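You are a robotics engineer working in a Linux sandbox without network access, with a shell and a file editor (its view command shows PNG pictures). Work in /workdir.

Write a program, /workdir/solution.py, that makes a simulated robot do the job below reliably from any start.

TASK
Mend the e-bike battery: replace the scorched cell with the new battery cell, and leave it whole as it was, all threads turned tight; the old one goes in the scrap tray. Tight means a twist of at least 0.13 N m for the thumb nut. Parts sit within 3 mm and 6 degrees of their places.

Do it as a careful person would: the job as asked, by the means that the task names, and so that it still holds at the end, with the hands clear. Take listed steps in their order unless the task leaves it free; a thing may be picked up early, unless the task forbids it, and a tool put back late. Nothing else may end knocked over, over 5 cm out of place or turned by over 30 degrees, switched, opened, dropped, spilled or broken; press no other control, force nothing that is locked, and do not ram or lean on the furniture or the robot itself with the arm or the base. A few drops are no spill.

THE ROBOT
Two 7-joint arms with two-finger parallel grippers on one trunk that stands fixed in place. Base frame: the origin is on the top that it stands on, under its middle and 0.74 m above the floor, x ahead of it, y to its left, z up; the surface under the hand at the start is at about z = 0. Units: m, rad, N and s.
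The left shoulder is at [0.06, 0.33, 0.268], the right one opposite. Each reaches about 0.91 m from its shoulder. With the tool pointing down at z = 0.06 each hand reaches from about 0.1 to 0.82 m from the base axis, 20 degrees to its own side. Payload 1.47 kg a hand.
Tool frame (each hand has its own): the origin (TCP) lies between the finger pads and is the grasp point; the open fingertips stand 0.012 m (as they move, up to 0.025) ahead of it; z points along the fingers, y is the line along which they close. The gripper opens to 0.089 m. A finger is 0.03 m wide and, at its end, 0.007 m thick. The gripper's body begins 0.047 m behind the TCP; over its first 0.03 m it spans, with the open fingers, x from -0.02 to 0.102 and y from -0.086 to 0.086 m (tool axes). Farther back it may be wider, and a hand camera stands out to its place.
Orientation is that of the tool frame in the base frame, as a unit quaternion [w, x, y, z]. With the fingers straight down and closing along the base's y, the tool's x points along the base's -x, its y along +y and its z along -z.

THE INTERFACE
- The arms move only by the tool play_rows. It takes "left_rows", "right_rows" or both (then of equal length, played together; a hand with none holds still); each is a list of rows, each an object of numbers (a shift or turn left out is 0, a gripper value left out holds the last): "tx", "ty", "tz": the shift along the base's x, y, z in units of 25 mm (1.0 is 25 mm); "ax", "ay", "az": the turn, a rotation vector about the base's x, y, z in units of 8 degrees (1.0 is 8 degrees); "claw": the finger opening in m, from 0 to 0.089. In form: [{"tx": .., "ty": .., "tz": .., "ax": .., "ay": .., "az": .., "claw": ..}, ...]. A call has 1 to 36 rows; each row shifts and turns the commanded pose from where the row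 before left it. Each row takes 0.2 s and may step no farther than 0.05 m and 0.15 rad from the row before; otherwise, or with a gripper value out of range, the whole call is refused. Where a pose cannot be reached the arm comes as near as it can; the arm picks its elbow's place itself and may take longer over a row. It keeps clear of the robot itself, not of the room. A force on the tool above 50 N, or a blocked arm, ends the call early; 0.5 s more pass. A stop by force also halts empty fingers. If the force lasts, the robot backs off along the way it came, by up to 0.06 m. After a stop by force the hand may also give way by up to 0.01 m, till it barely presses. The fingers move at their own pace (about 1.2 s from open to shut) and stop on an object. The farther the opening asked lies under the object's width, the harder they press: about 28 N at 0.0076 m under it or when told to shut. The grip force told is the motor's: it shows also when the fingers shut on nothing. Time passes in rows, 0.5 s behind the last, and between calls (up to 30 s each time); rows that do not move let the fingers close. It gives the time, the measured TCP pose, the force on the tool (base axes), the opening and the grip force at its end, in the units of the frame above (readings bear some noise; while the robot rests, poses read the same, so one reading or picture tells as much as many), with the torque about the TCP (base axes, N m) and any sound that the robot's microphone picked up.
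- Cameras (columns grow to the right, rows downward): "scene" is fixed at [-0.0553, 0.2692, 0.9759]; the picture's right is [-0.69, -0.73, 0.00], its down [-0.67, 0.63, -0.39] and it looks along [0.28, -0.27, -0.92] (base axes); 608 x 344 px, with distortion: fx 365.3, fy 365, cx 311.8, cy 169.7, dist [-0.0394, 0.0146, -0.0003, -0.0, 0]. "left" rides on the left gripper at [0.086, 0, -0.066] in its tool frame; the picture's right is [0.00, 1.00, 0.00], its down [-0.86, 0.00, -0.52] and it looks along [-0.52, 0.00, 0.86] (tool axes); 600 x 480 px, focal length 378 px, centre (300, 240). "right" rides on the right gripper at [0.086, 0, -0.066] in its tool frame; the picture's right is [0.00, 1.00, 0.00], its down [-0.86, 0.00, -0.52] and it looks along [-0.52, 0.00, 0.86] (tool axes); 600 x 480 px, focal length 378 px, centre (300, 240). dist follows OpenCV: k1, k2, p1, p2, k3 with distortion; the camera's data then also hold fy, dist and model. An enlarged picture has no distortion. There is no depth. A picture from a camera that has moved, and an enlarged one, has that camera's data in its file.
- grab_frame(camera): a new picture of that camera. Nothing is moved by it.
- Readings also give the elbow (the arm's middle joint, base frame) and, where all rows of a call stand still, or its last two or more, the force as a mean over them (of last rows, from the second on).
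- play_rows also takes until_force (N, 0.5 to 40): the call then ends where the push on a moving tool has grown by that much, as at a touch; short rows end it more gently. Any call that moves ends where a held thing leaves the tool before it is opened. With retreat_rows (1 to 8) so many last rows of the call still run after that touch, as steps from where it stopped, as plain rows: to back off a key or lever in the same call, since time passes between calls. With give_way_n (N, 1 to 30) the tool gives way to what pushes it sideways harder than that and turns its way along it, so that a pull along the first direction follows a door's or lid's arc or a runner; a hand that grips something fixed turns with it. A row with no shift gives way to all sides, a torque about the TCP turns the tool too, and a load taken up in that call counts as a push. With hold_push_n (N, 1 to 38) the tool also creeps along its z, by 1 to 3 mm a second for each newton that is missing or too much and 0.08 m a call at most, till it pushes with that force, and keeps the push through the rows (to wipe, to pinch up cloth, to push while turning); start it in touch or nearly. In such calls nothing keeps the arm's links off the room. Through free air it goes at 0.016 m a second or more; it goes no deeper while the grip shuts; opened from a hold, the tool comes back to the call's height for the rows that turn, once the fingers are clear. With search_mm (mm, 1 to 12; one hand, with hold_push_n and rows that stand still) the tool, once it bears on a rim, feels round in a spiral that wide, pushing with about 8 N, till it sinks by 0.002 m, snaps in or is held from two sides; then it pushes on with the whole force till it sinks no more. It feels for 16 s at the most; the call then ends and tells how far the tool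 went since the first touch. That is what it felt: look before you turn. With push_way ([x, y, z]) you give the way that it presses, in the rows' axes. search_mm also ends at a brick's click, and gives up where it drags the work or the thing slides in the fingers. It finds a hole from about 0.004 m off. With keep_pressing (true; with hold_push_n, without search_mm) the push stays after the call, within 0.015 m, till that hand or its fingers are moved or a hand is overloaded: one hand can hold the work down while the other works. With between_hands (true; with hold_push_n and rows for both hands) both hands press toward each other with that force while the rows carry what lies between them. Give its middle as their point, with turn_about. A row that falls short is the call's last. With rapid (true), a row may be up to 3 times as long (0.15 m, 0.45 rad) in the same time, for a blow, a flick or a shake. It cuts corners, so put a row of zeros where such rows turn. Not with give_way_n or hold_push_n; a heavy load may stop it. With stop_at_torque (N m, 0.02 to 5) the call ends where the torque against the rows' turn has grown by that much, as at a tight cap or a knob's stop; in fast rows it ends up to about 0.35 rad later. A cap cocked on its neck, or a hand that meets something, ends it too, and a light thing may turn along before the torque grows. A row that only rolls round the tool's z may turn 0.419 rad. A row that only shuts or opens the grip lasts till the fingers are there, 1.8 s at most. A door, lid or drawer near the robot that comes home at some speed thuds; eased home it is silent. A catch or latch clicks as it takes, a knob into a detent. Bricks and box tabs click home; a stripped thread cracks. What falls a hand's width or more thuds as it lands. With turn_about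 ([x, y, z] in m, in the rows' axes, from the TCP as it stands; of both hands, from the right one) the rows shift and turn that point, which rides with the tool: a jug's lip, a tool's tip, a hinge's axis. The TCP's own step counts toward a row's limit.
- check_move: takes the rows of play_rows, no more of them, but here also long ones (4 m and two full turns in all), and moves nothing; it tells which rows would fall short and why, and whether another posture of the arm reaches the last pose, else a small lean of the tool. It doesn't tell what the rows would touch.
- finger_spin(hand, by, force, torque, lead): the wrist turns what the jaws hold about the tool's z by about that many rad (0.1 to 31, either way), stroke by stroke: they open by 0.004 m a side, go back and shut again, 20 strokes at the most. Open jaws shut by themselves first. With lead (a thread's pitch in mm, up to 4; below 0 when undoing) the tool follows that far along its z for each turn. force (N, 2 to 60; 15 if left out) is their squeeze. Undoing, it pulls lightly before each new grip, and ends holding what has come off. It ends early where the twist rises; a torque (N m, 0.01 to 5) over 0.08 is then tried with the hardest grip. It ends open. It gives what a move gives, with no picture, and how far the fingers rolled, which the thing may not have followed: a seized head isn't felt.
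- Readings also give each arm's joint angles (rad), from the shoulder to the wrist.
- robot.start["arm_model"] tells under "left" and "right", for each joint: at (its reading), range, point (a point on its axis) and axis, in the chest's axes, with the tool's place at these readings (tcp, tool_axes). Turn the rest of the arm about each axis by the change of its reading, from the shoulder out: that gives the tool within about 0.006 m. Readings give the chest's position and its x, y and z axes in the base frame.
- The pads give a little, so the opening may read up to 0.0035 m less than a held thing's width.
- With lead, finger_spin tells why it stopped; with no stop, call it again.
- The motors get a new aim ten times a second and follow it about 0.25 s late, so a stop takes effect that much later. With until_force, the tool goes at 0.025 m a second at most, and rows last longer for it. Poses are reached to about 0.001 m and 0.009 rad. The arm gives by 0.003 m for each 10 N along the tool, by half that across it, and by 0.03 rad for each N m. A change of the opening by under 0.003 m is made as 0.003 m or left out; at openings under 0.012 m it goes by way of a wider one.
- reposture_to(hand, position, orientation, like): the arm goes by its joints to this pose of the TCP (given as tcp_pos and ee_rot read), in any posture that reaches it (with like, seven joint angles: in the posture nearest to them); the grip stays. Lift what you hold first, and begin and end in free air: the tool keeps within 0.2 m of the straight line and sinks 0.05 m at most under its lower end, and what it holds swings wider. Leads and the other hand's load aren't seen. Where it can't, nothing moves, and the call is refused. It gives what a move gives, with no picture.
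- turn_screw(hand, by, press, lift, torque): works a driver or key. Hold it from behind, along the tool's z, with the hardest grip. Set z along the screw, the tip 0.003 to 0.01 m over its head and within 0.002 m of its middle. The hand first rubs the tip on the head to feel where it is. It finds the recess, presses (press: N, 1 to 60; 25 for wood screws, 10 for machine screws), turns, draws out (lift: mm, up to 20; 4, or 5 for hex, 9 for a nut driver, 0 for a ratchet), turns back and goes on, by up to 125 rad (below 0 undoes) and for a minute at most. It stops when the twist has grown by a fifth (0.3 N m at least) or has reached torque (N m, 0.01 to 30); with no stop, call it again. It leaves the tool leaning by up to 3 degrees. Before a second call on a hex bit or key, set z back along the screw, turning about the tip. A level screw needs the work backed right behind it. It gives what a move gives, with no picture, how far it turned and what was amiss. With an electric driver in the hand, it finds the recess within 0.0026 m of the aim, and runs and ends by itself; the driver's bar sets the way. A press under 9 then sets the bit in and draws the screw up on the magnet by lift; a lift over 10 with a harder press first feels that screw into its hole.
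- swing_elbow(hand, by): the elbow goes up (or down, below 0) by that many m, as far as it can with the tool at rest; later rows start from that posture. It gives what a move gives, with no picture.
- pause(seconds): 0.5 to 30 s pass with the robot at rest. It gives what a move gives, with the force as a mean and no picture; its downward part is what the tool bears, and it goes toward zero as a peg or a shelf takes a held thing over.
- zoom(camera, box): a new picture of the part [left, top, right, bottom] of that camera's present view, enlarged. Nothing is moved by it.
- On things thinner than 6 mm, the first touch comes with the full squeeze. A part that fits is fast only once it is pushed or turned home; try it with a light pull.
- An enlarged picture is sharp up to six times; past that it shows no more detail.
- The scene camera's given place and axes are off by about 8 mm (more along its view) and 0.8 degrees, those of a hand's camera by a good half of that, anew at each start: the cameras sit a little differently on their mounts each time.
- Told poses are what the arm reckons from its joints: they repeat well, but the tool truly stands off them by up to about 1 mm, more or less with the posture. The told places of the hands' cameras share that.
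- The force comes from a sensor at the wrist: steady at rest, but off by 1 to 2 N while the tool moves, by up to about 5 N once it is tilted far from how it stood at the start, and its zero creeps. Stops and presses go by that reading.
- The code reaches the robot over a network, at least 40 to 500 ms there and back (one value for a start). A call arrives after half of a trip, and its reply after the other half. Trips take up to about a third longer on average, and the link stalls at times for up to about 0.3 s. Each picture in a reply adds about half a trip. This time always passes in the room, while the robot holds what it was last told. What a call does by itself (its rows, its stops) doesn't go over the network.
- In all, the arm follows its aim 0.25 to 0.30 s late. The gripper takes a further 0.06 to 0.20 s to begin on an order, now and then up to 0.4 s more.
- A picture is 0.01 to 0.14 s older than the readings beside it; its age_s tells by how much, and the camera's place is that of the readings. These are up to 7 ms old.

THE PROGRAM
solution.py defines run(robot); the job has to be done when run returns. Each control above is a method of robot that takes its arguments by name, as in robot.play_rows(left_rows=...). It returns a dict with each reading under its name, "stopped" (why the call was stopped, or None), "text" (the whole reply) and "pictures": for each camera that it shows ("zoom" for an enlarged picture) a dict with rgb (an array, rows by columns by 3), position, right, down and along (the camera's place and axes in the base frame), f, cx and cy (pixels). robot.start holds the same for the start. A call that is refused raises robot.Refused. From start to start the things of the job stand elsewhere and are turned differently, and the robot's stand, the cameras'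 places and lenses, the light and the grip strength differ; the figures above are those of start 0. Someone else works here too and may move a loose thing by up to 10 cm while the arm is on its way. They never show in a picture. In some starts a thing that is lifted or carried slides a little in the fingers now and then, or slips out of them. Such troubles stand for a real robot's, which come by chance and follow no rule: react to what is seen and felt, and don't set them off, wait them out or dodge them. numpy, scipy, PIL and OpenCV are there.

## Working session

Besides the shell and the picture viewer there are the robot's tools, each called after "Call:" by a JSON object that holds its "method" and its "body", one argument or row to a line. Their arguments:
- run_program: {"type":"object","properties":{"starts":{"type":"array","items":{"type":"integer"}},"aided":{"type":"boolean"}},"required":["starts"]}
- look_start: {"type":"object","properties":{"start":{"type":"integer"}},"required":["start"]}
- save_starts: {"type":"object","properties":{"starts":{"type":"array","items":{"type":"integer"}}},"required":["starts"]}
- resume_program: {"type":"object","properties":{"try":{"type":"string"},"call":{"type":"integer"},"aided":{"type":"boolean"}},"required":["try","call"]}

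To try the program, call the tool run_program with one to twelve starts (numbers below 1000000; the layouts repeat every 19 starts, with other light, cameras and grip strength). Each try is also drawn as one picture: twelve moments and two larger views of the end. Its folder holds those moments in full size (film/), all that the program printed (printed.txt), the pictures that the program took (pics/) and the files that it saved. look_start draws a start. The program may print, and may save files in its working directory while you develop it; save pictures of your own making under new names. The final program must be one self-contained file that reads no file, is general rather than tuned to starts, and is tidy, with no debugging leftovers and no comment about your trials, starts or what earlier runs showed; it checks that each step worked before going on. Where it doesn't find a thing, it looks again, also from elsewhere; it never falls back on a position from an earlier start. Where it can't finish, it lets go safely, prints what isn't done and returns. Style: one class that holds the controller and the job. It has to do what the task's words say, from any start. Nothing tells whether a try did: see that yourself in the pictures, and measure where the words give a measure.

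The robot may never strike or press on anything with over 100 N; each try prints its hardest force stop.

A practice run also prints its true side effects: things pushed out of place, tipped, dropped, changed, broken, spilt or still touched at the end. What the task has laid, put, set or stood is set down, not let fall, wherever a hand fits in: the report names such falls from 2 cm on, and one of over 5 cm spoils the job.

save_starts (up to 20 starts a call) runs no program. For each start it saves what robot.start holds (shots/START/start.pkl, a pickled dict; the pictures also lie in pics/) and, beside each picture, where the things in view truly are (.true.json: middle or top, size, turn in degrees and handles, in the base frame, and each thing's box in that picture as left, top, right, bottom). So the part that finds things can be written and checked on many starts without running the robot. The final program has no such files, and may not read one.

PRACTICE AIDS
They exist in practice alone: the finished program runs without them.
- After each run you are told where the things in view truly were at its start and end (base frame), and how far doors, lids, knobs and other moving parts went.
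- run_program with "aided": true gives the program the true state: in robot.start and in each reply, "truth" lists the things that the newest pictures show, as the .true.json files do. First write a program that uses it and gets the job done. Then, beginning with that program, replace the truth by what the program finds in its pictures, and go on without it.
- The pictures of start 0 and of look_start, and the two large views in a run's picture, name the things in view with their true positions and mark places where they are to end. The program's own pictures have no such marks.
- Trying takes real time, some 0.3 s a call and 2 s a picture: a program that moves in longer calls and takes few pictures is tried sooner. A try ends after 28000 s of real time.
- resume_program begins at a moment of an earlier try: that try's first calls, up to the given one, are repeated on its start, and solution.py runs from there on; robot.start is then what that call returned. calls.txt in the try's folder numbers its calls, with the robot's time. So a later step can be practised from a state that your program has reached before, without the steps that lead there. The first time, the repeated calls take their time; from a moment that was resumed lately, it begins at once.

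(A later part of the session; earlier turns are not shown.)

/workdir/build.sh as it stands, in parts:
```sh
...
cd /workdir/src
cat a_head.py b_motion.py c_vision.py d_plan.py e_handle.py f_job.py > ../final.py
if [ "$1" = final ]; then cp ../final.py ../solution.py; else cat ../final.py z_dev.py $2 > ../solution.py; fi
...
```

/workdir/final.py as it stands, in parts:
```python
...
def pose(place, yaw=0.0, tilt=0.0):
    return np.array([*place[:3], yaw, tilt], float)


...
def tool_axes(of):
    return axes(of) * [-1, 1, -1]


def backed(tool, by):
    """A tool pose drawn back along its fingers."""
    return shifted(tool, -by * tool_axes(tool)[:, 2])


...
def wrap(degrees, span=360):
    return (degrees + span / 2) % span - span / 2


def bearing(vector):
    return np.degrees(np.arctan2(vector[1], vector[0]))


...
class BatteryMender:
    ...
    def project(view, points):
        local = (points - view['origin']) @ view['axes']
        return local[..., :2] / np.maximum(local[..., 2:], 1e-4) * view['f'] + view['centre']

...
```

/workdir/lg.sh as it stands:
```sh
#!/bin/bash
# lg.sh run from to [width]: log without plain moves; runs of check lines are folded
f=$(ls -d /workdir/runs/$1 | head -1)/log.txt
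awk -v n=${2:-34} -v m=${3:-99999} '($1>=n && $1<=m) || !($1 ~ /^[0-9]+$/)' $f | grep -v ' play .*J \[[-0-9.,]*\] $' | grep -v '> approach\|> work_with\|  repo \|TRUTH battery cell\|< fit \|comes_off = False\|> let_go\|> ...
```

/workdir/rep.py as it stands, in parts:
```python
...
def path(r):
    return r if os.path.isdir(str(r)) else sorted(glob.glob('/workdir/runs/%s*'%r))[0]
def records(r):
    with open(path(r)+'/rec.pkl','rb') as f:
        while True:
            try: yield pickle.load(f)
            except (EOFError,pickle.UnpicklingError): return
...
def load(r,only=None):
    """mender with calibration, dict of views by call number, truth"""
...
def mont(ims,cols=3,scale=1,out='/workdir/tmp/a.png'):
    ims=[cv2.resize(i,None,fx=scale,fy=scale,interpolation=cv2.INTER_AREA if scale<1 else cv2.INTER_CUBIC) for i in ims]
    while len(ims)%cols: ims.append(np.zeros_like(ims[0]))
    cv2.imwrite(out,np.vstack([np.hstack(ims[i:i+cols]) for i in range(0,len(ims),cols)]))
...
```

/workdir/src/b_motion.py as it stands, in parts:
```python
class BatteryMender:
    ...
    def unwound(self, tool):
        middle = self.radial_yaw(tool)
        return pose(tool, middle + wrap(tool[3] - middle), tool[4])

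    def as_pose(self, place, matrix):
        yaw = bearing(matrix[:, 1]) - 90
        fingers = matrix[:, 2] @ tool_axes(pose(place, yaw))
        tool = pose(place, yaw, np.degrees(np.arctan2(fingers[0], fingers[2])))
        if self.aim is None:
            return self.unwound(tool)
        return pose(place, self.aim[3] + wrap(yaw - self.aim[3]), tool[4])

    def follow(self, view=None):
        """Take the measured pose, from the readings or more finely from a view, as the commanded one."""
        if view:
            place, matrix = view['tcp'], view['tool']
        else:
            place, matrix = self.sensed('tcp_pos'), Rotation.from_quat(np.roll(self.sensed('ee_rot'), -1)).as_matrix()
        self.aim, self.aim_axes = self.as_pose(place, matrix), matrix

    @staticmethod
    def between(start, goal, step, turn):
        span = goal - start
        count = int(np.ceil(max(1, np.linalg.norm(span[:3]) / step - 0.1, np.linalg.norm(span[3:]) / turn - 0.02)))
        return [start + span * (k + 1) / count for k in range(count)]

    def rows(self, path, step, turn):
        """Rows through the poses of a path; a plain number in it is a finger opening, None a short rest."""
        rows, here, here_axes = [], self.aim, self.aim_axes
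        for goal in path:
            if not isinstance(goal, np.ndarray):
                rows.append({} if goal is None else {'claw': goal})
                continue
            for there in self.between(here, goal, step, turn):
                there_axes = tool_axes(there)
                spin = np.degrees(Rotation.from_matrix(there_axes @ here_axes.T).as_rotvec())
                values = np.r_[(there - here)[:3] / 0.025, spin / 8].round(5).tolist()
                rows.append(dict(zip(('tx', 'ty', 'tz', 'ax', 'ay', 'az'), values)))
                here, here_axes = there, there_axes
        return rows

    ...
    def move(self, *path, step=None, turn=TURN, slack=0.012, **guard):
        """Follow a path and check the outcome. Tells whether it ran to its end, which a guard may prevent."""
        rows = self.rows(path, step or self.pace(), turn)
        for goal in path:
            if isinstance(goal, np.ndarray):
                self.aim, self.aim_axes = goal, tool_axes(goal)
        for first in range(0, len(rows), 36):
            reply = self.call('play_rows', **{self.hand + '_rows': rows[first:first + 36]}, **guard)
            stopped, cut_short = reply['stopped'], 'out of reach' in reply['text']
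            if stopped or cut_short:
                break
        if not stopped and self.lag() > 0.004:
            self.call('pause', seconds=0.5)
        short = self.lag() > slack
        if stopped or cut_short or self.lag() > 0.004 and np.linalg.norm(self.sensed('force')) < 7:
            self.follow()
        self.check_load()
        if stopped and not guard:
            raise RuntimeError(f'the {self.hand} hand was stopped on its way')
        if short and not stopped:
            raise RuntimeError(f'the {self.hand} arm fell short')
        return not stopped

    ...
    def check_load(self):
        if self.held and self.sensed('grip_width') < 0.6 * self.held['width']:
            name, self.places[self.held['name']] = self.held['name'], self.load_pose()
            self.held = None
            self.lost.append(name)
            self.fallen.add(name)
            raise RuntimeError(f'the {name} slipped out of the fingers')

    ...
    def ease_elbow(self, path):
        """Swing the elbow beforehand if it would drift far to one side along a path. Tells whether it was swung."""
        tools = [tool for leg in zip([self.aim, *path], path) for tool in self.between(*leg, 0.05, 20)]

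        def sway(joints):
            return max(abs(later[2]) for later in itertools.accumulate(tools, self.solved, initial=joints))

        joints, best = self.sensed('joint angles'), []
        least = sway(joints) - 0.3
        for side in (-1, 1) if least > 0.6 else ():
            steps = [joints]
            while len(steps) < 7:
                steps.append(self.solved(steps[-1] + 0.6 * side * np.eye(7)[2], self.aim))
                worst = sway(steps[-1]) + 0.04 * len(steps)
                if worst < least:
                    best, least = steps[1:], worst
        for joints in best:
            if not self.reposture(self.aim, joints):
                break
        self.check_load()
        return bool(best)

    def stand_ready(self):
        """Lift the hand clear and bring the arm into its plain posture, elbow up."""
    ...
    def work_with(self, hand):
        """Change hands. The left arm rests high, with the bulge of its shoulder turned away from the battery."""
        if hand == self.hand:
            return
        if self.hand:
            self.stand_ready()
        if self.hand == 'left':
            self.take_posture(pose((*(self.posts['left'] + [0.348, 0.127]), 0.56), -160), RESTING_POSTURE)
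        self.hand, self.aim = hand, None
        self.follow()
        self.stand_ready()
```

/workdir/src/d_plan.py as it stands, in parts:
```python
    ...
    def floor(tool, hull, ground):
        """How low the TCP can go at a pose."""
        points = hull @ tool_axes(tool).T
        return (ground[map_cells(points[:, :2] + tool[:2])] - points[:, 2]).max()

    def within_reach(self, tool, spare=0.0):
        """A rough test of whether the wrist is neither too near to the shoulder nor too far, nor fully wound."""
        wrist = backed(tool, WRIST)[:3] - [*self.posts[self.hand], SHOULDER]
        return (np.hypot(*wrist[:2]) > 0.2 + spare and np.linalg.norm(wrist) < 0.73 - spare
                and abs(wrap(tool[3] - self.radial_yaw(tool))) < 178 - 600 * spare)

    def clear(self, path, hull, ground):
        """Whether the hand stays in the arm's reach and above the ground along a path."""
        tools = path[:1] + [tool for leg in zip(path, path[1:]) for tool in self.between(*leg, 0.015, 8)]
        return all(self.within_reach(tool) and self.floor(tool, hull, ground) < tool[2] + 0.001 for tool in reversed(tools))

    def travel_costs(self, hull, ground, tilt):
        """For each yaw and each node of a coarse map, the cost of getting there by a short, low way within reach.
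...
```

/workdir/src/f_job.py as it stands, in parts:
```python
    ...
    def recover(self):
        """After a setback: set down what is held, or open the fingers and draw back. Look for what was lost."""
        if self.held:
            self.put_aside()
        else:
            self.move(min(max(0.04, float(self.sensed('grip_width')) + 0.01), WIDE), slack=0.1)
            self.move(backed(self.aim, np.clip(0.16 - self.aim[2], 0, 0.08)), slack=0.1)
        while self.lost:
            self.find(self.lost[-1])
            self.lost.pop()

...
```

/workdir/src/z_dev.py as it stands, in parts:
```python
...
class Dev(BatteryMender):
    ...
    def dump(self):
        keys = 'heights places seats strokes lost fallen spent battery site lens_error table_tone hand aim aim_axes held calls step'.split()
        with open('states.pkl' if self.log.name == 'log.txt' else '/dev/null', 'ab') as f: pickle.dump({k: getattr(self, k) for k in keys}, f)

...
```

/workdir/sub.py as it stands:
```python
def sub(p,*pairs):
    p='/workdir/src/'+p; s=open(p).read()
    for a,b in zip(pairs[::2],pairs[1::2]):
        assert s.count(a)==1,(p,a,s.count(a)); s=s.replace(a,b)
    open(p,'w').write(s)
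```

```bash
cd /workdir; ./lg.sh 053_start286 285 440 200
```

```text
 285 544.3 play 10 {'until_force': 3.0} aim [0.386 -0.0852 0.012 -104.894 47.] at [0.3856, -0.0847, 0.0283] w 0.0198 g 28.0 F [-1.2, 1.5, 1.3] J [0.6,0.2,-0.1,2.6,2.0,0.7,-2.7] !! stopped in row 8: to
 285 544.3 < touch_down [0.386 -0.0852 0.03 -104.894 47.] = -0.00172 
 288 546.8 < spot second nut [<view 288>] [0.3897 -0.0695 0.006 -105.2181 0.] 0.14 = [[0.3885 -0.0784 0.006 -180. 0.], 1] 
 288 546.8 > fetch second nut 0
 288 546.8 > pick second nut ~ 0.04
 291 551.4 < approach = [[0.3885 -0.0784 0.1075 -127.545 0.], [0.3885 -0.0784 0.0675 -127.545 0.], [0.3885 -0.0784 0.0275 -127.545 0.], [0.3885 -0.0784 0.0275 -37.545 0.], [0.3885 -0.0784 0.0495 -37.5
 292 551.4 TRUTH thumb nut [0.388, -0.081, 0.007] -90.0 180
 292 551.4 < spot second nut [<view 292>] [0.3885 -0.0784 0.006 -180. 0.] 0.14 = [[0.3896 -0.0781 0.006 -180. 0.], 0.9545] 
 302 564.3 > screw_on second nut
 303 564.3 > seat ~ 0.007
 305 570.6 < approach = [[0.2742 0.1671 0.1445 -23.4053 0.], [0.2742 0.1671 0.1145 -23.4053 0.], [0.2742 0.1671 0.1145 -203.4053 0.], [0.2742 0.1671 0.1445 -203.4053 0.]] 
 305 570.6 > measure_load
 308 574.5 play 13 {'until_force': 3.0} aim [0.2742 0.1671 0.0965 -23.4053 0.] at [0.2748, 0.1671, 0.1156] w 0.0201 g 28.0 F [-0.2, -0.1, 0.6] J [0.5,0.5,0.7,1.9,-0.4,0.9,-1.3] !! stopped in row 10: t
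 308 574.5 < touch_down [0.2742 0.1671 0.1145 -23.4053 0.] = 0.0011 
 309 576.2 > turn_over second nut
 309 576.2 > put_aside
 309 576.2 > put ~
 311 581.9 < approach = [[0.38 0.15 0.0475 -119.894 0.], [0.38 0.15 0.0275 -119.894 0.], [0.38 0.15 0.1075 -119.894 0.], [0.38 0.15 0.0275 -119.894 0.]] (0.8s)
 312 584.0 play 10 {'until_force': 3.0} aim [0.38 0.15 0.0095 -119.894 0.] at [0.3794, 0.15, 0.028] w 0.0201 g 28.0 F [-0.5, 0.1, 0.2] J [0.7,0.6,0.3,1.8,-0.3,0.8,0.1] !! stopped in row 7: touch
 312 584.0 < touch_down [0.38 0.15 0.0275 -119.894 0.] = 0.0005 
 315 586.6 < spot second nut [<view 315>] [0.3794 0.15 0.0065 -119.7426 0.] 0.14 = [[0.3815 0.1523 0.006 -180. 0.], 1] 
 315 586.6 > pick second nut ~ 0.04
 317 587.9 check: right row 9: the arm is stretched; short by 0.005 m and 0.105 rad; another posture of the arm reaches the last pose)
   ...2 checks
 320 594.9 < approach = [[0.3787 0.1089 0.0987 -273.6841 -33.], [0.3801 0.1306 0.0652 -273.6841 -33.], [0.3815 0.1523 0.0316 -273.6841 -33.], [0.3815 0.1523 0.0396 -273.6841 -33.], [0.3797 0.1252 0.08
 321 594.9 TRUTH thumb nut [0.38, 0.15, 0.007] -168.0 180
 321 594.9 < spot second nut [<view 321>] [0.3815 0.1523 0.006 -180. 0.] 0.14 = [[0.3781 0.1402 0.006 -180. 0.], 0.7955] 
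 323 603.7 < approach = [[0.3698 0.183 0.0987 -79.0764 -33.], [0.3739 0.1616 0.0652 -79.0764 -33.], [0.3781 0.1402 0.0316 -79.0764 -33.], [0.3781 0.1402 0.0396 -79.0764 -33.], [0.3729 0.1669 0.0816 -7
 324 603.7 < spot second nut [<view 324>] [0.3781 0.1402 0.006 -180. 0.] 0.14 = [[0.379 0.1558 0.006 -180. 0.], 0.7273] 
 326 612.3 < approach = [[0.3878 0.1131 0.0987 -258.2901 -33.], [0.3834 0.1345 0.0652 -258.2901 -33.], [0.379 0.1558 0.0316 -258.2901 -33.], [0.379 0.1558 0.0396 -258.2901 -33.], [0.3845 0.1291 0.0816
 327 612.3 < spot second nut [<view 327>] [0.379 0.1558 0.006 -180. 0.] 0.14 = [[0.381 0.1406 0.006 -180. 0.], 0.75] 
 329 620.9 < approach = [[0.3729 0.1834 0.0987 -79.3007 -33.], [0.377 0.162 0.0652 -79.3007 -33.], [0.381 0.1406 0.0316 -79.3007 -33.], [0.381 0.1406 0.0396 -79.3007 -33.], [0.376 0.1673 0.0816 -79.30
 330 620.9 < spot second nut [<view 330>] [0.381 0.1406 0.006 -180. 0.] 0.14 = [[0.3796 0.1542 0.006 -180. 0.], 0.7273] 
 331 620.9 check: right row 2: the arm is stretched; short by 0.006 m and 0.0 rad; another posture of the arm reaches the last pose)
   ...2 checks
 334 630.0 < approach = [[0.3884 0.1115 0.0987 -258.4291 -33.], [0.384 0.1329 0.0652 -258.4291 -33.], [0.3796 0.1542 0.0316 -258.4291 -33.], [0.3796 0.1542 0.0396 -258.4291 -33.], [0.3851 0.1275 0.081
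 335 630.0 < spot second nut [<view 335>] [0.3796 0.1542 0.006 -180. 0.] 0.14 = [[0.3807 0.1396 0.006 -180. 0.], 0.7727] 
 335 630.0 < pick RAISED the second nut does not stay in sight
 335 630.0 < turn_over RAISED the second nut does not stay in sight
 335 630.0 < screw_on RAISED the second nut does not stay in sight
 335 630.0 < put_on RAISED the second nut does not stay in sight
 335 630.0 > recover
 337 632.9 > put_on second nut
 337 632.9 > fetch second nut 0
 337 632.9 > pick second nut ~ 0.04
 340 639.0 < approach = [[0.3807 0.1396 0.1075 -169.3315 0.], [0.3807 0.1396 0.0675 -169.3315 0.], [0.3807 0.1396 0.0275 -169.3315 0.], [0.3807 0.1396 0.0275 -79.3315 0.], [0.3807 0.1396 0.0495 -79.33
 341 639.0 < spot second nut [<view 341>] [0.3807 0.1396 0.006 -180. 0.] 0.14 = [[0.3826 0.15 0.006 -180. 0.], 1] 
 343 641.3 < approach = [[0.3826 0.15 0.1075 -168.9019 0.], [0.3826 0.15 0.0675 -168.9019 0.], [0.3826 0.15 0.0275 -168.9019 0.], [0.3826 0.15 0.0275 -78.9019 0.], [0.3826 0.15 0.0495 -78.9019 0.], [0
 344 641.3 < spot second nut [<view 344>] [0.3826 0.15 0.006 -180. 0.] 0.14 = [[0.3829 0.1505 0.006 -180. 0.], 1] 
 354 654.6 > screw_on second nut
 355 654.6 > seat ~ 0.007
 357 659.3 < approach = [[0.2742 0.1671 0.1445 -23.4053 0.], [0.2742 0.1671 0.1145 -23.4053 0.], [0.2742 0.1671 0.1145 -203.4053 0.], [0.2742 0.1671 0.1445 -203.4053 0.]] 
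 357 659.3 > measure_load
 360 663.0 play 12 {'until_force': 3.0} aim [0.2742 0.1671 0.0965 -23.4053 0.] at [0.2738, 0.1672, 0.1151] w 0.0205 g 28.2 F [-0.2, -0.1, 0.5] J [0.8,0.4,0.4,1.9,-0.2,0.9,-1.4] !! stopped in row 10: t
 360 663.0 < touch_down [0.2742 0.1671 0.1145 -23.4053 0.] = 0.0005999 
 361 664.7 > turn_over second nut
 361 664.7 > put_aside
 361 664.7 > put ~
 363 670.6 < approach = [[0.38 0.18 0.0475 -119.894 0.], [0.38 0.18 0.0275 -119.894 0.], [0.38 0.18 0.1075 -119.894 0.], [0.38 0.18 0.0275 -119.894 0.]] (1.0s)
 364 672.7 play 10 {'until_force': 3.0} aim [0.38 0.18 0.0095 -119.894 0.] at [0.381, 0.1795, 0.0279] w 0.0205 g 28.0 F [0.0, 0.3, 0.4] J [1.0,0.7,0.0,1.7,-0.0,0.8,-0.0] !! stopped in row 7: touch
 364 672.7 < touch_down [0.38 0.18 0.0275 -119.894 0.] = 0.0003999 
 367 675.1 < spot second nut [<view 367>] [0.381 0.1795 0.0064 -119.3304 0.] 0.14 = [[0.383 0.1819 0.006 -119.3304 0.], 1] 
 367 675.1 > pick second nut ~ 0.04
 370 683.3 < approach = [[0.3813 0.1383 0.0987 -272.2574 -33.], [0.3822 0.1601 0.0652 -272.2574 -33.], [0.383 0.1819 0.0316 -272.2574 -33.], [0.383 0.1819 0.0396 -272.2574 -33.], [0.382 0.1546 0.0816 
 371 683.3 TRUTH thumb nut [0.381, 0.179, 0.007] 152.0 180
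 371 683.3 < spot second nut [<view 371>] [0.383 0.1819 0.006 -119.3304 0.] 0.14 = [[0.3799 0.1695 0.006 -180. 0.], 0.75] 
 373 686.1 < approach = [[0.3892 0.1269 0.0987 -257.6412 -33.], [0.3846 0.1482 0.0652 -257.6412 -33.], [0.3799 0.1695 0.0316 -257.6412 -33.], [0.3799 0.1695 0.0396 -257.6412 -33.], [0.3857 0.1428 0.08
 374 686.1 < spot second nut [<view 374>] [0.3799 0.1695 0.006 -180. 0.] 0.14 = [[0.3823 0.1675 0.006 -180. 0.], 0.75] 
 380 692.6 < pick RAISED the fingers missed the second nut
 380 692.6 < turn_over RAISED the fingers missed the second nut
 380 692.6 < screw_on RAISED the fingers missed the second nut
 380 692.6 < put_on RAISED the fingers missed the second nut
 380 692.6 > recover
 382 696.0 > put_on second nut
 382 696.0 > fetch second nut 0
 382 696.0 > pick second nut ~ 0.04
 385 702.2 < approach = [[0.3823 0.1675 0.1075 -167.9329 0.], [0.3823 0.1675 0.0675 -167.9329 0.], [0.3823 0.1675 0.0275 -167.9329 0.], [0.3823 0.1675 0.0275 -77.9329 0.], [0.3823 0.1675 0.0495 -77.93
 386 702.2 < spot second nut [<view 386>] [0.3823 0.1675 0.006 -180. 0.] 0.14 = [[0.3841 0.1839 0.006 -180. 0.], 1] 
 388 704.5 < approach = [[0.3841 0.1839 0.1075 -167.2349 0.], [0.3841 0.1839 0.0675 -167.2349 0.], [0.3841 0.1839 0.0275 -167.2349 0.], [0.3841 0.1839 0.0275 -77.2349 0.], [0.3841 0.1839 0.0495 -77.23
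 389 704.5 < spot second nut [<view 389>] [0.3841 0.1839 0.006 -180. 0.] 0.14 = [[0.3841 0.1845 0.006 -180. 0.], 1] 
 399 717.6 > screw_on second nut
 400 717.6 > seat ~ 0.007
 402 722.3 < approach = [[0.2742 0.1671 0.1445 -23.4053 0.], [0.2742 0.1671 0.1145 -23.4053 0.], [0.2742 0.1671 0.1145 -203.4053 0.], [0.2742 0.1671 0.1445 -203.4053 0.]] 
 402 722.3 > measure_load
 405 726.0 play 12 {'until_force': 3.0} aim [0.2742 0.1671 0.0965 -23.4053 0.] at [0.2745, 0.1668, 0.1153] w 0.0198 g 27.8 F [-0.4, -0.3, 0.9] J [0.7,0.4,0.5,1.9,-0.2,0.9,-1.4] !! stopped in row 9: to
 405 726.0 < touch_down [0.2742 0.1671 0.1145 -23.4053 0.] = 0.0008 
 406 727.7 > turn_over second nut
 406 727.7 > put_aside
 406 727.7 > put ~
 408 733.5 < approach = [[0.38 0.18 0.0475 -119.894 0.], [0.38 0.18 0.0275 -119.894 0.], [0.38 0.18 0.1075 -119.894 0.], [0.38 0.18 0.0275 -119.894 0.]] (0.9s)
 409 735.6 play 10 {'until_force': 3.0} aim [0.38 0.18 0.0095 -119.894 0.] at [0.3804, 0.1799, 0.0277] w 0.0198 g 27.7 F [-0.9, -0.3, 0.5] J [0.9,0.7,0.1,1.6,-0.1,0.8,0.0] !! stopped in row 7: touch
 409 735.6 < touch_down [0.38 0.18 0.0275 -119.894 0.] = 0.0002 
 412 738.0 < spot second nut [<view 412>] [0.3804 0.1798 0.0062 -119.8421 0.] 0.14 = [[0.3823 0.1821 0.006 -180. 0.], 0.9773] 
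 412 738.0 > pick second nut ~ 0.04
 415 746.3 < approach = [[0.3806 0.1386 0.0987 -272.1858 -33.], [0.3815 0.1603 0.0652 -272.1858 -33.], [0.3823 0.1821 0.0316 -272.1858 -33.], [0.3823 0.1821 0.0396 -272.1858 -33.], [0.3813 0.1549 0.08
 416 746.3 < spot second nut [<view 416>] [0.3823 0.1821 0.006 -180. 0.] 0.14 = [[0.3792 0.1704 0.006 -180. 0.], 0.7727] 
 418 749.0 < approach = [[0.3886 0.1278 0.0987 -257.5311 -33.], [0.3839 0.1491 0.0652 -257.5311 -33.], [0.3792 0.1704 0.0316 -257.5311 -33.], [0.3792 0.1704 0.0396 -257.5311 -33.], [0.385 0.1438 0.081
 419 749.0 < spot second nut [<view 419>] [0.3792 0.1704 0.006 -180. 0.] 0.14 = [[0.3815 0.1673 0.006 -180. 0.], 0.7727] 
 425 756.6 play 1 aim [0.3815 0.1673 0.0316 -257.5311 -33.] at [0.383, 0.167, 0.0325] w 0.0 g 22.9 F [-0.8, 0.7, 2.8] J [0.9,0.6,0.1,2.0,1.1,0.4,1.3] !! stopped in row 1: the held thing left the tool;
 425 756.6 < pick RAISED the right hand was stopped on its way
 425 756.6 < turn_over RAISED the right hand was stopped on its way
 425 756.6 < screw_on RAISED the right hand was stopped on its way
 425 756.6 < put_on RAISED the right hand was stopped on its way
 425 756.6 > recover
 427 759.5 > put_on second nut
 427 759.5 > fetch second nut 0
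 427 759.5 > pick second nut ~ 0.04
 430 765.6 < approach = [[0.3815 0.1673 0.1075 -167.8793 0.], [0.3815 0.1673 0.0675 -167.8793 0.], [0.3815 0.1673 0.0275 -167.8793 0.], [0.3815 0.1673 0.0275 -77.8793 0.], [0.3815 0.1673 0.0495 -77.87
 431 765.6 < spot second nut [<view 431>] [0.3815 0.1673 0.006 -180. 0.] 0.14 = [[0.3821 0.1861 0.006 -180. 0.], 1] 
 433 767.9 < approach = [[0.3821 0.1861 0.1075 -166.9668 0.], [0.3821 0.1861 0.0675 -166.9668 0.], [0.3821 0.1861 0.0275 -166.9668 0.], [0.3821 0.1861 0.0275 -76.9668 0.], [0.3821 0.1861 0.0495 -76.96
 434 767.9 < spot second nut [<view 434>] [0.3821 0.1861 0.006 -180. 0.] 0.14 = [[0.3819 0.1869 0.006 -180. 0.], 1] 
```

```bash
cd /workdir; cat tmp/v6.py; cat tmp/v1.py; python tmp/v6.py 053_start286:321,324,341,416
```

```text
"""v6.py run:call ...: the first picture at or after a call"""
import sys; sys.path.insert(0,'/workdir')
from rep import *
ims=[]
for a in sys.argv[1:]:
    r,n=a.split(':'); n=int(n); it=records(r); next(it)
    for k,(name,arg,rep) in enumerate(it,1):
        if k>=n and name=='grab_frame':
            im=rep['pictures'][arg['camera']]['rgb'][...,::-1].copy(); cv2.putText(im,'%s:%d'%(r[-3:],k),(5,24),0,.8,(0,255,255),2); ims.append(im); break
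mont(ims,4,0.66)
import sys; sys.path.insert(0,'/workdir')
from rep import *
ims=[]
for a in sys.argv[1:]:
    r,ns=a.split(':'); ns=list(map(int,ns.split(',')))
    m,V=load(r,set(ns))
    ims+=[draw(m,V[n]) for n in ns if n in V]
mont(ims,3,0.8)Traceback (most recent call last):
  File "/workdir/tmp/v6.py", line 6, in <module>
    r,n=a.split(':'); n=int(n); it=records(r); next(it)
                        ~~~^^^
ValueError: invalid literal for int() with base 10: '321,324,341,416'
```

```bash
cd /workdir; cat rep.py; cat > tmp/v7.py <<'E'
"""v7.py run:call,call x,y,z : crops round a point with the outline drawn"""
import sys; sys.path.insert(0,'/workdir')
from rep import *
ims=[]
for a in sys.argv[1:]:
    r,ns,p=a.split(':'); ns=list(map(int,ns.split(','))); p=np.array(eval(p))
    m,V=load(r,set(ns))
    for n in ns:
        v=V[n]; u=m.project(v,p).round().astype(int)
        im=cv2.copyMakeBorder(v['rgb'][...,::-1],60,60,60,60,0)[u[1]:u[1]+120,u[0]:u[0]+120]
        ims.append(cv2.resize(im,None,fx=3,fy=3,interpolation=cv2.INTER_CUBIC))
mont(ims,4,1)
E
python tmp/v7.py 053_start286:321,324,341,315:0.38,0.15,0.006
```

```text
"""offline access to recorded runs"""
import sys,pickle,glob,os; sys.path.insert(0,'/workdir')
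import numpy as np, cv2
from devsol import *
def path(r):
    return r if os.path.isdir(str(r)) else sorted(glob.glob('/workdir/runs/%s*'%r))[0]
def records(r):
    with open(path(r)+'/rec.pkl','rb') as f:
        while True:
            try: yield pickle.load(f)
            except (EOFError,pickle.UnpicklingError): return
class Fake:
    Refused=ValueError
    def __init__(s,start): s.start=start
def load(r,only=None):
    """mender with calibration, dict of views by call number, truth"""
    it=records(r); S=next(it); m=BatteryMender(Fake(S)); m.carve=lambda v:None
    V={}; shots=[m.snapshot(h,S['pictures'][h]) for h in LENS_PLACE]; n0={'left':0,'right':0}
    for n,(name,a,rep) in enumerate(it,1):
        if isinstance(rep,str): continue
        if 'left_tcp_pos' in rep: m.reading=rep
        if name=='grab_frame':
            h=a['camera']; survey=n0[h]<len(LOOKOUTS[h]); n0[h]+=1
            if survey or only is None or n in only:
                v=m.snapshot(h,rep['pictures'][h]); v['n']=n; v['truth']={t['name']:t for t in rep.get('truth',[])}; V[n]=v
                if survey: shots.append(v)
    for h in LENS_PLACE: m.calibrate([s for s in shots if s['hand']==h])
    for v in list(V.values())+shots[:2]: m.develop(v)
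    m.shots=shots
    return m,V
def draw(m,v,items=(),colour=None,gain=1):
    im=v['rgb'][...,::-1].copy() if colour is None else cv2.cvtColor((m.mask(v,colour)*255).astype(np.uint8),cv2.COLOR_GRAY2BGR)
    for name,at in items:
        for corners,sign in m.outlines(name):
            cv2.polylines(im,[(cv2.convexHull(m.project(v,placed(corners,at)).astype(np.float32))*16).clip(-1e6,1e6).astype(np.int32)],True,(0,0,255),1,cv2.LINE_AA,4)
    cv2.putText(im,str(v.get('n','')),(5,20),0,0.6,(0,255,255),2)
    return im
def mont(ims,cols=3,scale=1,out='/workdir/tmp/a.png'):
    ims=[cv2.resize(i,None,fx=scale,fy=scale,interpolation=cv2.INTER_AREA if scale<1 else cv2.INTER_CUBIC) for i in ims]
    while len(ims)%cols: ims.append(np.zeros_like(ims[0]))
    cv2.imwrite(out,np.vstack([np.hstack(ims[i:i+cols]) for i in range(0,len(ims),cols)]))
class Stop(BaseException): pass
class Replay:
    """answers calls from a recording; check_move is answered by a stub when the order differs"""
    Refused=ValueError
    def __init__(s,r,upto=10**9):
        s.it=records(r); s.start=next(s.it); s.n=0; s.upto=upto; s.pending=None
    def __getattr__(s,name):
        def f(**a):
            while True:
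                rec=s.pending or next(s.it,None); s.pending=None
                if rec is None or s.n>=s.upto: raise Stop()
                if name=='check_move' and rec[0]!=name: s.pending=rec; return {'text':'every row is in reach'}
                s.n+=1
                if rec[0]=='check_move' and name!='check_move': continue
                if rec[0]!=name: print('diverged at',s.n,rec[0],name); raise Stop()
                if isinstance(rec[2],str): raise ValueError(rec[2])
                return rec[2]
        return f
def replay(r,upto=10**9):
    m=Dev(Replay(r,upto),'/workdir/tmp/log.txt')
    try: m.run()
    except Stop: pass
    return m
def hmap(m,marks=(),sc=3):
    im=cv2.applyColorMap((np.clip(m.ground()/0.3,0,1)**.5*255).astype(np.uint8),cv2.COLORMAP_JET)
    for name,p in marks: im[m.footprint(name,p)]=255
    return cv2.resize(im[::-1,::-1],None,fx=sc,fy=sc,interpolation=cv2.INTER_NEAREST)
```

View /workdir/tmp/a.png

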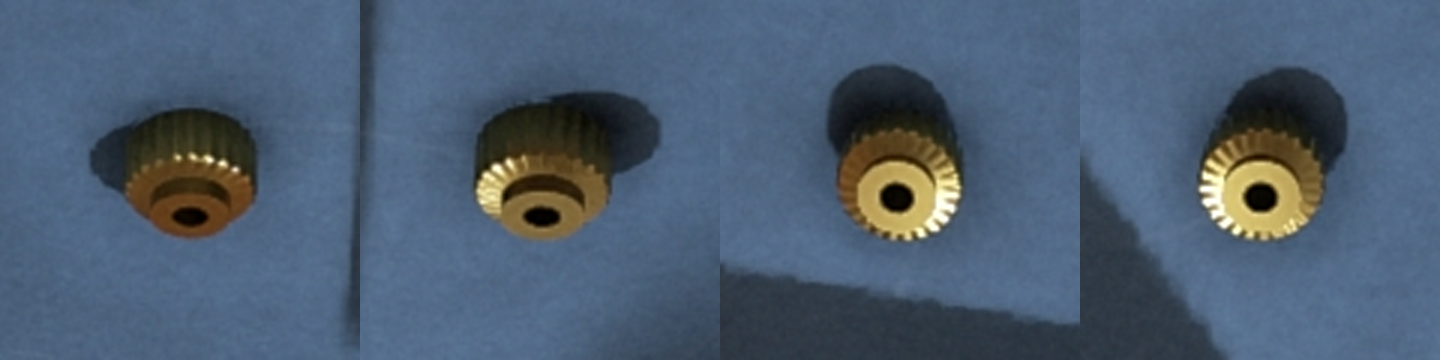

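```bash
cd /workdir; cat tmp/st.py; python tmp/st.py 053_start266:591; cp tmp/a.png tmp/b.png; python tmp/v6.py 053_start266:583 053_start266:570
```

```text
"""st.py run call: state at a call, map to tmp/a.png"""
import sys; sys.path.insert(0,'/workdir')
from rep import *
def state(run,call):
    st=None
    with open(path(run)+'/states.pkl','rb') as f:
        while True:
            try: s=pickle.load(f)
            except EOFError: break
            if s['calls']<=call: st=s
    return st
def mender(run,call):
    m=BatteryMender(Fake(next(records(run)))); m.__dict__.update(state(run,call)); return m
if __name__=='__main__':
    ims=[]
    for a in sys.argv[1:]:
        r,c=a.split(':'); m=mender(r,int(c)); print(a,m.calls,{k:v.round(3).tolist() for k,v in m.places.items() if k not in FIXTURES})
        im=cv2.applyColorMap((np.clip(m.ground((),0)/0.3,0,1)**.5*255).astype(np.uint8),cv2.COLORMAP_JET)
        im[map_cells(m.aim[:2])]=255
        ims.append(cv2.resize(im[::-1,::-1],None,fx=2,fy=2,interpolation=cv2.INTER_NEAREST))
    mont(ims,2)
053_start266:591 591 {'tray': [0.175, -0.212, 0.013, -69.864, 0.0], 'cover': [0.433, -0.28, 0.046, -150.434, 0.0], 'first nut': [0.402, -0.17, 0.006, -180.0, 0.0], 'old cell': [0.176, -0.211, 0.04, -180.0, 0.0], 'new cell': [0.225, 0.091, 0.041, -89.957, 0.0], 'bar': [0.224, 0.08, 0.082, -90.081, 0.0], 'second nut': [0.329, -0.006, 0.006, -180.0, 0.0]}
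```

View /workdir/tmp/b.png

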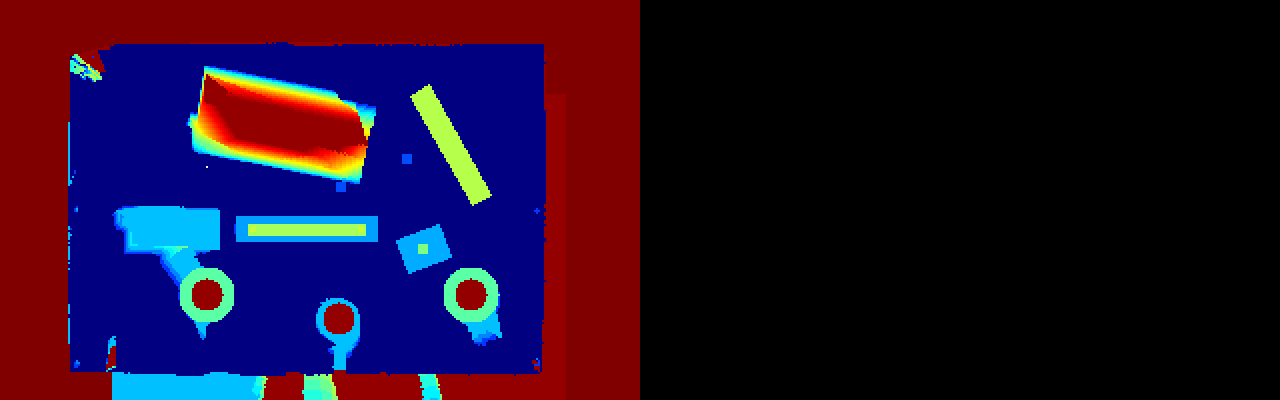

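View /workdir/runs/053_start266/film.png

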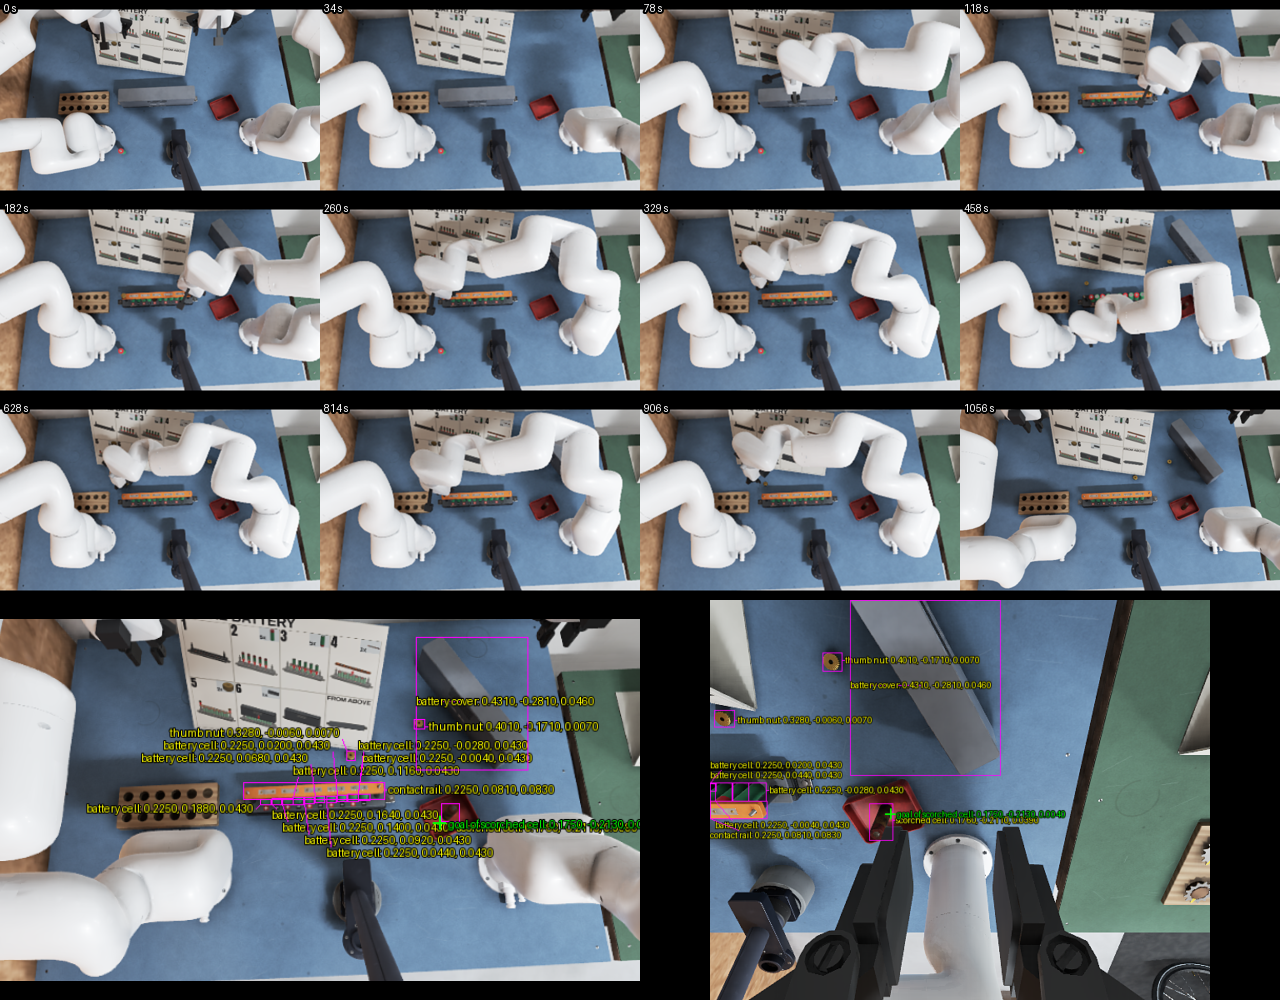

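```bash
cd /workdir; cp -r src src_053; grep -n "as_pose\|self.between\|self.follow" src/*.py mock.py res.py tmp/m2.py | grep -v "^src/[def].*self.follow()"; cat > tmp/e31.py <<'E'
from sub import sub
sub('b_motion.py','''    def as_pose(self, place, matrix):
        yaw = bearing(matrix[:, 1]) - 90
        fingers = matrix[:, 2] @ tool_axes(pose(place, yaw))
        tool = pose(place, yaw, np.degrees(np.arctan2(fingers[0], fingers[2])))
        if self.aim is None:
            return self.unwound(tool)
        return pose(place, self.aim[3] + wrap(yaw - self.aim[3]), tool[4])

    def follow(self, view=None):
        """Take the measured pose, from the readings or more finely from a view, as the commanded one."""
''','''    def follow(self, view=None, trail=None):
        """Take the measured pose, from the readings or more finely from a view, as the commanded one.

        The whole turns in its yaw are those of the nearest pose of the trail that the hand was sent along.
        """
''','''        self.aim, self.aim_axes = self.as_pose(place, matrix), matrix
''','''        near = min(trail or [self.aim],
                   key=lambda tool: np.linalg.norm(tool[:3] - place) + 0.1 * np.linalg.norm(tool_axes(tool) - matrix))
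        yaw = near[3] + wrap(bearing(matrix[:, 1]) - 90 - near[3])
        fingers = matrix[:, 2] @ tool_axes(pose(place, yaw))
        self.aim, self.aim_axes = pose(place, yaw, bearing(fingers[[2, 0]])), matrix
''','''    def rows(self, path, step, turn):
''','''    def along(self, corners, step, turn):
        return corners[:1] + [tool for leg in zip(corners, corners[1:]) for tool in self.between(*leg, step, turn)]

    def rows(self, path, step, turn):
''','''        for goal in path:
            if isinstance(goal, np.ndarray):
                self.aim, self.aim_axes = goal, tool_axes(goal)
        for first''','''        corners = [self.aim, *(goal for goal in path if isinstance(goal, np.ndarray))]
        if corners[1:]:
            self.aim, self.aim_axes = corners[-1], tool_axes(corners[-1])
        for first''','''< 7:
            self.follow()
''','''< 7:
            self.follow(trail=self.along(corners, 0.05, 20))
''','''        tools = [tool for leg in zip([self.aim, *path], path) for tool in self.between(*leg, 0.05, 20)]
''','''        tools = self.along([self.aim, *path], 0.05, 20)[1:]
''','''        self.hand, self.aim = hand, None
        self.follow()
''','''        self.hand = hand
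        self.follow(trail=[np.zeros(5)])
        self.aim = self.unwound(self.aim)
''')
sub('d_plan.py','''        tools = path[:1] + [tool for leg in zip(path, path[1:]) for tool in self.between(*leg, 0.015, 8)]
        return all(self.within_reach(tool) and self.floor(tool, hull, ground) < tool[2] + 0.001 for tool in reversed(tools))
''','''        return all(self.within_reach(tool) and self.floor(tool, hull, ground) < tool[2] + 0.001
                   for tool in reversed(self.along(path, 0.015, 8)))
''')
sub('f_job.py','''            self.move(backed(self.aim, np.clip(0.16 - self.aim[2], 0, 0.08)), slack=0.1)
''','''            self.move(backed(self.aim, np.clip(0.16 - self.aim[2], 0, 0.08)), slack=0.1)
            if not self.lost:
                self.stand_ready()
''')
E
PYTHONPATH=. python tmp/e31.py; ./build.sh; cat mock.py | head -80
```

```text
src/b_motion.py:39:    def as_pose(self, place, matrix):
src/b_motion.py:53:        self.aim, self.aim_axes = self.as_pose(place, matrix), matrix
src/b_motion.py:68:            for there in self.between(here, goal, step, turn):
src/b_motion.py:94:            self.follow()
src/b_motion.py:113:        self.follow()
src/b_motion.py:166:        tools = [tool for leg in zip([self.aim, *path], path) for tool in self.between(*leg, 0.05, 20)]
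src/b_motion.py:211:        self.follow()
src/c_vision.py:68:        self.follow(view)
src/d_plan.py:218:        tools = path[:1] + [tool for leg in zip(path, path[1:]) for tool in self.between(*leg, 0.015, 8)]
src/z_dev.py:93:            self.call('play_rows', **{self.hand + '_rows': [{'claw': 0.0}]}); self.follow(); self.check_load()
1540 final.py
"""planner-only stand-in: perfect sight and touch, recorded maps"""
import sys; sys.path.insert(0,'/workdir')
from rep import *
import copy
def state(run):
    f='/workdir/tmp/state_%s.pkl'%os.path.basename(path(run))
    if not os.path.exists(f):
        m=Dev(Replay(run),'/workdir/tmp/log.txt'); m.survey()
        pickle.dump({k:getattr(m,k) for k in('heights','places','battery','posts','aim','aim_axes','hand')},open(f,'wb'))
    return pickle.load(open(f,'rb'))
class Mock(BatteryMender):
    def __init__(s,st,verbose=False):
        class R: start={'arm_model':{h:{'point':[st['posts'][h]]} for h in LENS_PLACE}}
        super().__init__(R); s.__dict__.update(copy.deepcopy(st)); s.w=.089; s.reading={'text':'snap'}; s.v=verbose; s.trail=[]; s.events=[]
    def sensed(s,what): return np.array({'grip_width':s.w,'joint angles':np.zeros(7),'tcp_pos':s.aim[:3],'force':np.zeros(3)}[what])
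    def move(s,*path,**k):
        for g in path:
            if isinstance(g,np.ndarray): s.aim,s.aim_axes=g.copy(),tool_axes(g); s.trail.append((g,s.held and s.held['name']))
            elif g is not None: s.w=g or 0.02
        return not k.get('stop_at_torque')
    def follow(s,view=None): pass
    def look(s): return None
    def reachable(s,path): return all(abs(t[3]-s.radial_yaw(t))<172 for t in path) and all(np.hypot(*(backed(t,WRIST)[:2]-s.posts[s.hand]))>.215 and min(np.hypot(*(backed(t,d)[:2]-p)) for d in(.1,.2,.27) for p in([0,0],*s.posts.values()))>.115 and min(apart(t,p) for p in s.posts.values())>.104 for t in path)
    def reposture(s,tool,joints): s.aim=tool; s.aim_axes=tool_axes(s.aim); return True
    def ease_elbow(s,path): return False
    def work_with(s,hand):
        if hand!=s.hand: s.stand_ready(); s.hand=hand; s.reposture(pose((*(s.posts[hand]+[.32,0]),.38),-180),0)
    def find(s,name):
        p=s.places[name]
        if p[4]>45: s.places[name]=pose(p,p[3]+180,-90)
    def fit(s,name,views,at,**k): return at,1
    def spot(s,name,views,near,radius): return near,1
    def measure_load(s): pass
    def bore_drop(s,v,p): return 0
    def squeeze(s,name):
        s.w=THINGS[name]['size'][1]; return False
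    def touch_down(s,goal,force=3): s.move(raised(goal,.004*('nut' in s.held['name'] and goal[2]>.1))); return 0
    def comes_off(s): return True
    def press_home(s): pass
    def inspect_row(s):
        s.work_with('right')
        views=[s.on_axis(0,0.19)+pose(side*out*axes(s.battery)[:,1],-90*side) for out in(.05,.01) for side in(1,-1)]
        s.must(s.approach([v] for v in views),'no view'); e=np.eye(10)[4]
        return None,lambda c,a,b: {'green':1-e,'brown':e,'red':e}[c]
    def hold(s,name,opening,*a):
        super().hold(name,opening,*a); s.events.append(('take',name,s.hand[0],s.aim.round(3).tolist()))
        if s.v: print(*s.events[-1])
    def let_go(s):
        s.events.append(('put',s.held['name'],s.aim.round(3).tolist()))
        if s.v: print('   ',*s.events[-1])
        super().let_go()
    def attempt(s,step,tries=1):
        try: step()
        except RuntimeError as e: return e
RUNS={}
for d in sorted(glob.glob('/workdir/runs/02[3-9]_start*')+glob.glob('/workdir/runs/0[3-9]?_start*')):
    if os.path.exists(d+'/rec.pkl') or os.path.exists('/workdir/tmp/state_%s.pkl'%os.path.basename(d)): RUNS.setdefault(int(d.split('start')[1])%19,d)
if __name__=='__main__':
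    for k in (map(int,sys.argv[2:]) if sys.argv[2:] else sorted(RUNS)):
        m=Mock(state(RUNS[k]),sys.argv[1]=='v'); t=time.time(); m.survey=lambda:None; print('layout',k,end=' ')
        m.run(); print('   ',[e[2:] for e in m.events if e[:2]==('take','new cell')],'%.0fs'%(time.time()-t))
```

```bash
cd /workdir; python - <<'E'
from sub import sub
sub('z_dev.py',"self.follow(); self.check_load()","self.follow(trail=self.along([self.aim, *(g for g in path if isinstance(g, np.ndarray))], .05, 20)); self.check_load()")
sub('b_motion.py',"if worst < least:","if worst < least and abs(steps[-1][6]) < 3.05:")
E
./build.sh; cat > tmp/nb.py <<'E'
"""collect views of loose nuts with truth"""
import sys,re; sys.path.insert(0,'/workdir')
from rep import *
out=[]
for d in sorted(glob.glob('/workdir/runs/053_*')+glob.glob('/workdir/runs/050_*')):
    if not os.path.exists(d+'/rec.pkl'): continue
    items=[]
    for l in open(d+'/log.txt'):
        g=re.search(r'< spot (\w+ nut) \[<view (\d+)>\] .* = \[\[(.*?)\], (.*?)\]',l)
        if g: items.append((int(g[2]),g[1],np.array(g[3].split(),float),float(g[4])))
    m,V=load(d,{i[0] for i in items})
    recs=list(records(d))
    for n,name,at,share in items:
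        T=[t for t in recs[n][2].get('truth',[]) if t['name']=='thumb nut' and 'centre' in t and np.hypot(*(np.array(t['centre'][:2])-at[:2]))<0.03]
        if not T: continue
        v=V[n]; u=m.project(v,at[:3]).round().astype(int)
        if not (40<u[0]<560 and 40<u[1]<440): continue
        x0,y0=max(u[0]-90,0),max(u[1]-90,0)
        w={k:(v[k][y0:u[1]+90,x0:u[0]+90].copy() if k in('rgb','tone','free') else v[k]) for k in v if k not in('truth','masks')}; w['centre']=v['centre']-[x0,y0]; w['masks']={}
        out.append((os.path.basename(d),n,at,share,np.array(T[0]['centre']),T[0]['tilt'],w))
    print(d,len(out),flush=True)
pickle.dump(out,open('/workdir/tmp/nuts.pkl','wb'))
E
time python tmp/nb.py
```

```text
1540 final.pyTraceback (most recent call last):
  File "/workdir/tmp/nb.py", line 11, in <module>
    m,V=load(d,{i[0] for i in items})
        ~~~~^^^^^^^^^^^^^^^^^^^^^^^^^
  File "/workdir/rep.py", line 18, in load
    V={}; shots=[m.snapshot(h,S['pictures'][h]) for h in LENS_PLACE]; n0={'left':0,'right':0}
                              ~~~~~~~~~~~~~^^^
KeyError: 'left'

real	0m0.828s
user	0m0.769s
sys	0m0.107s
```

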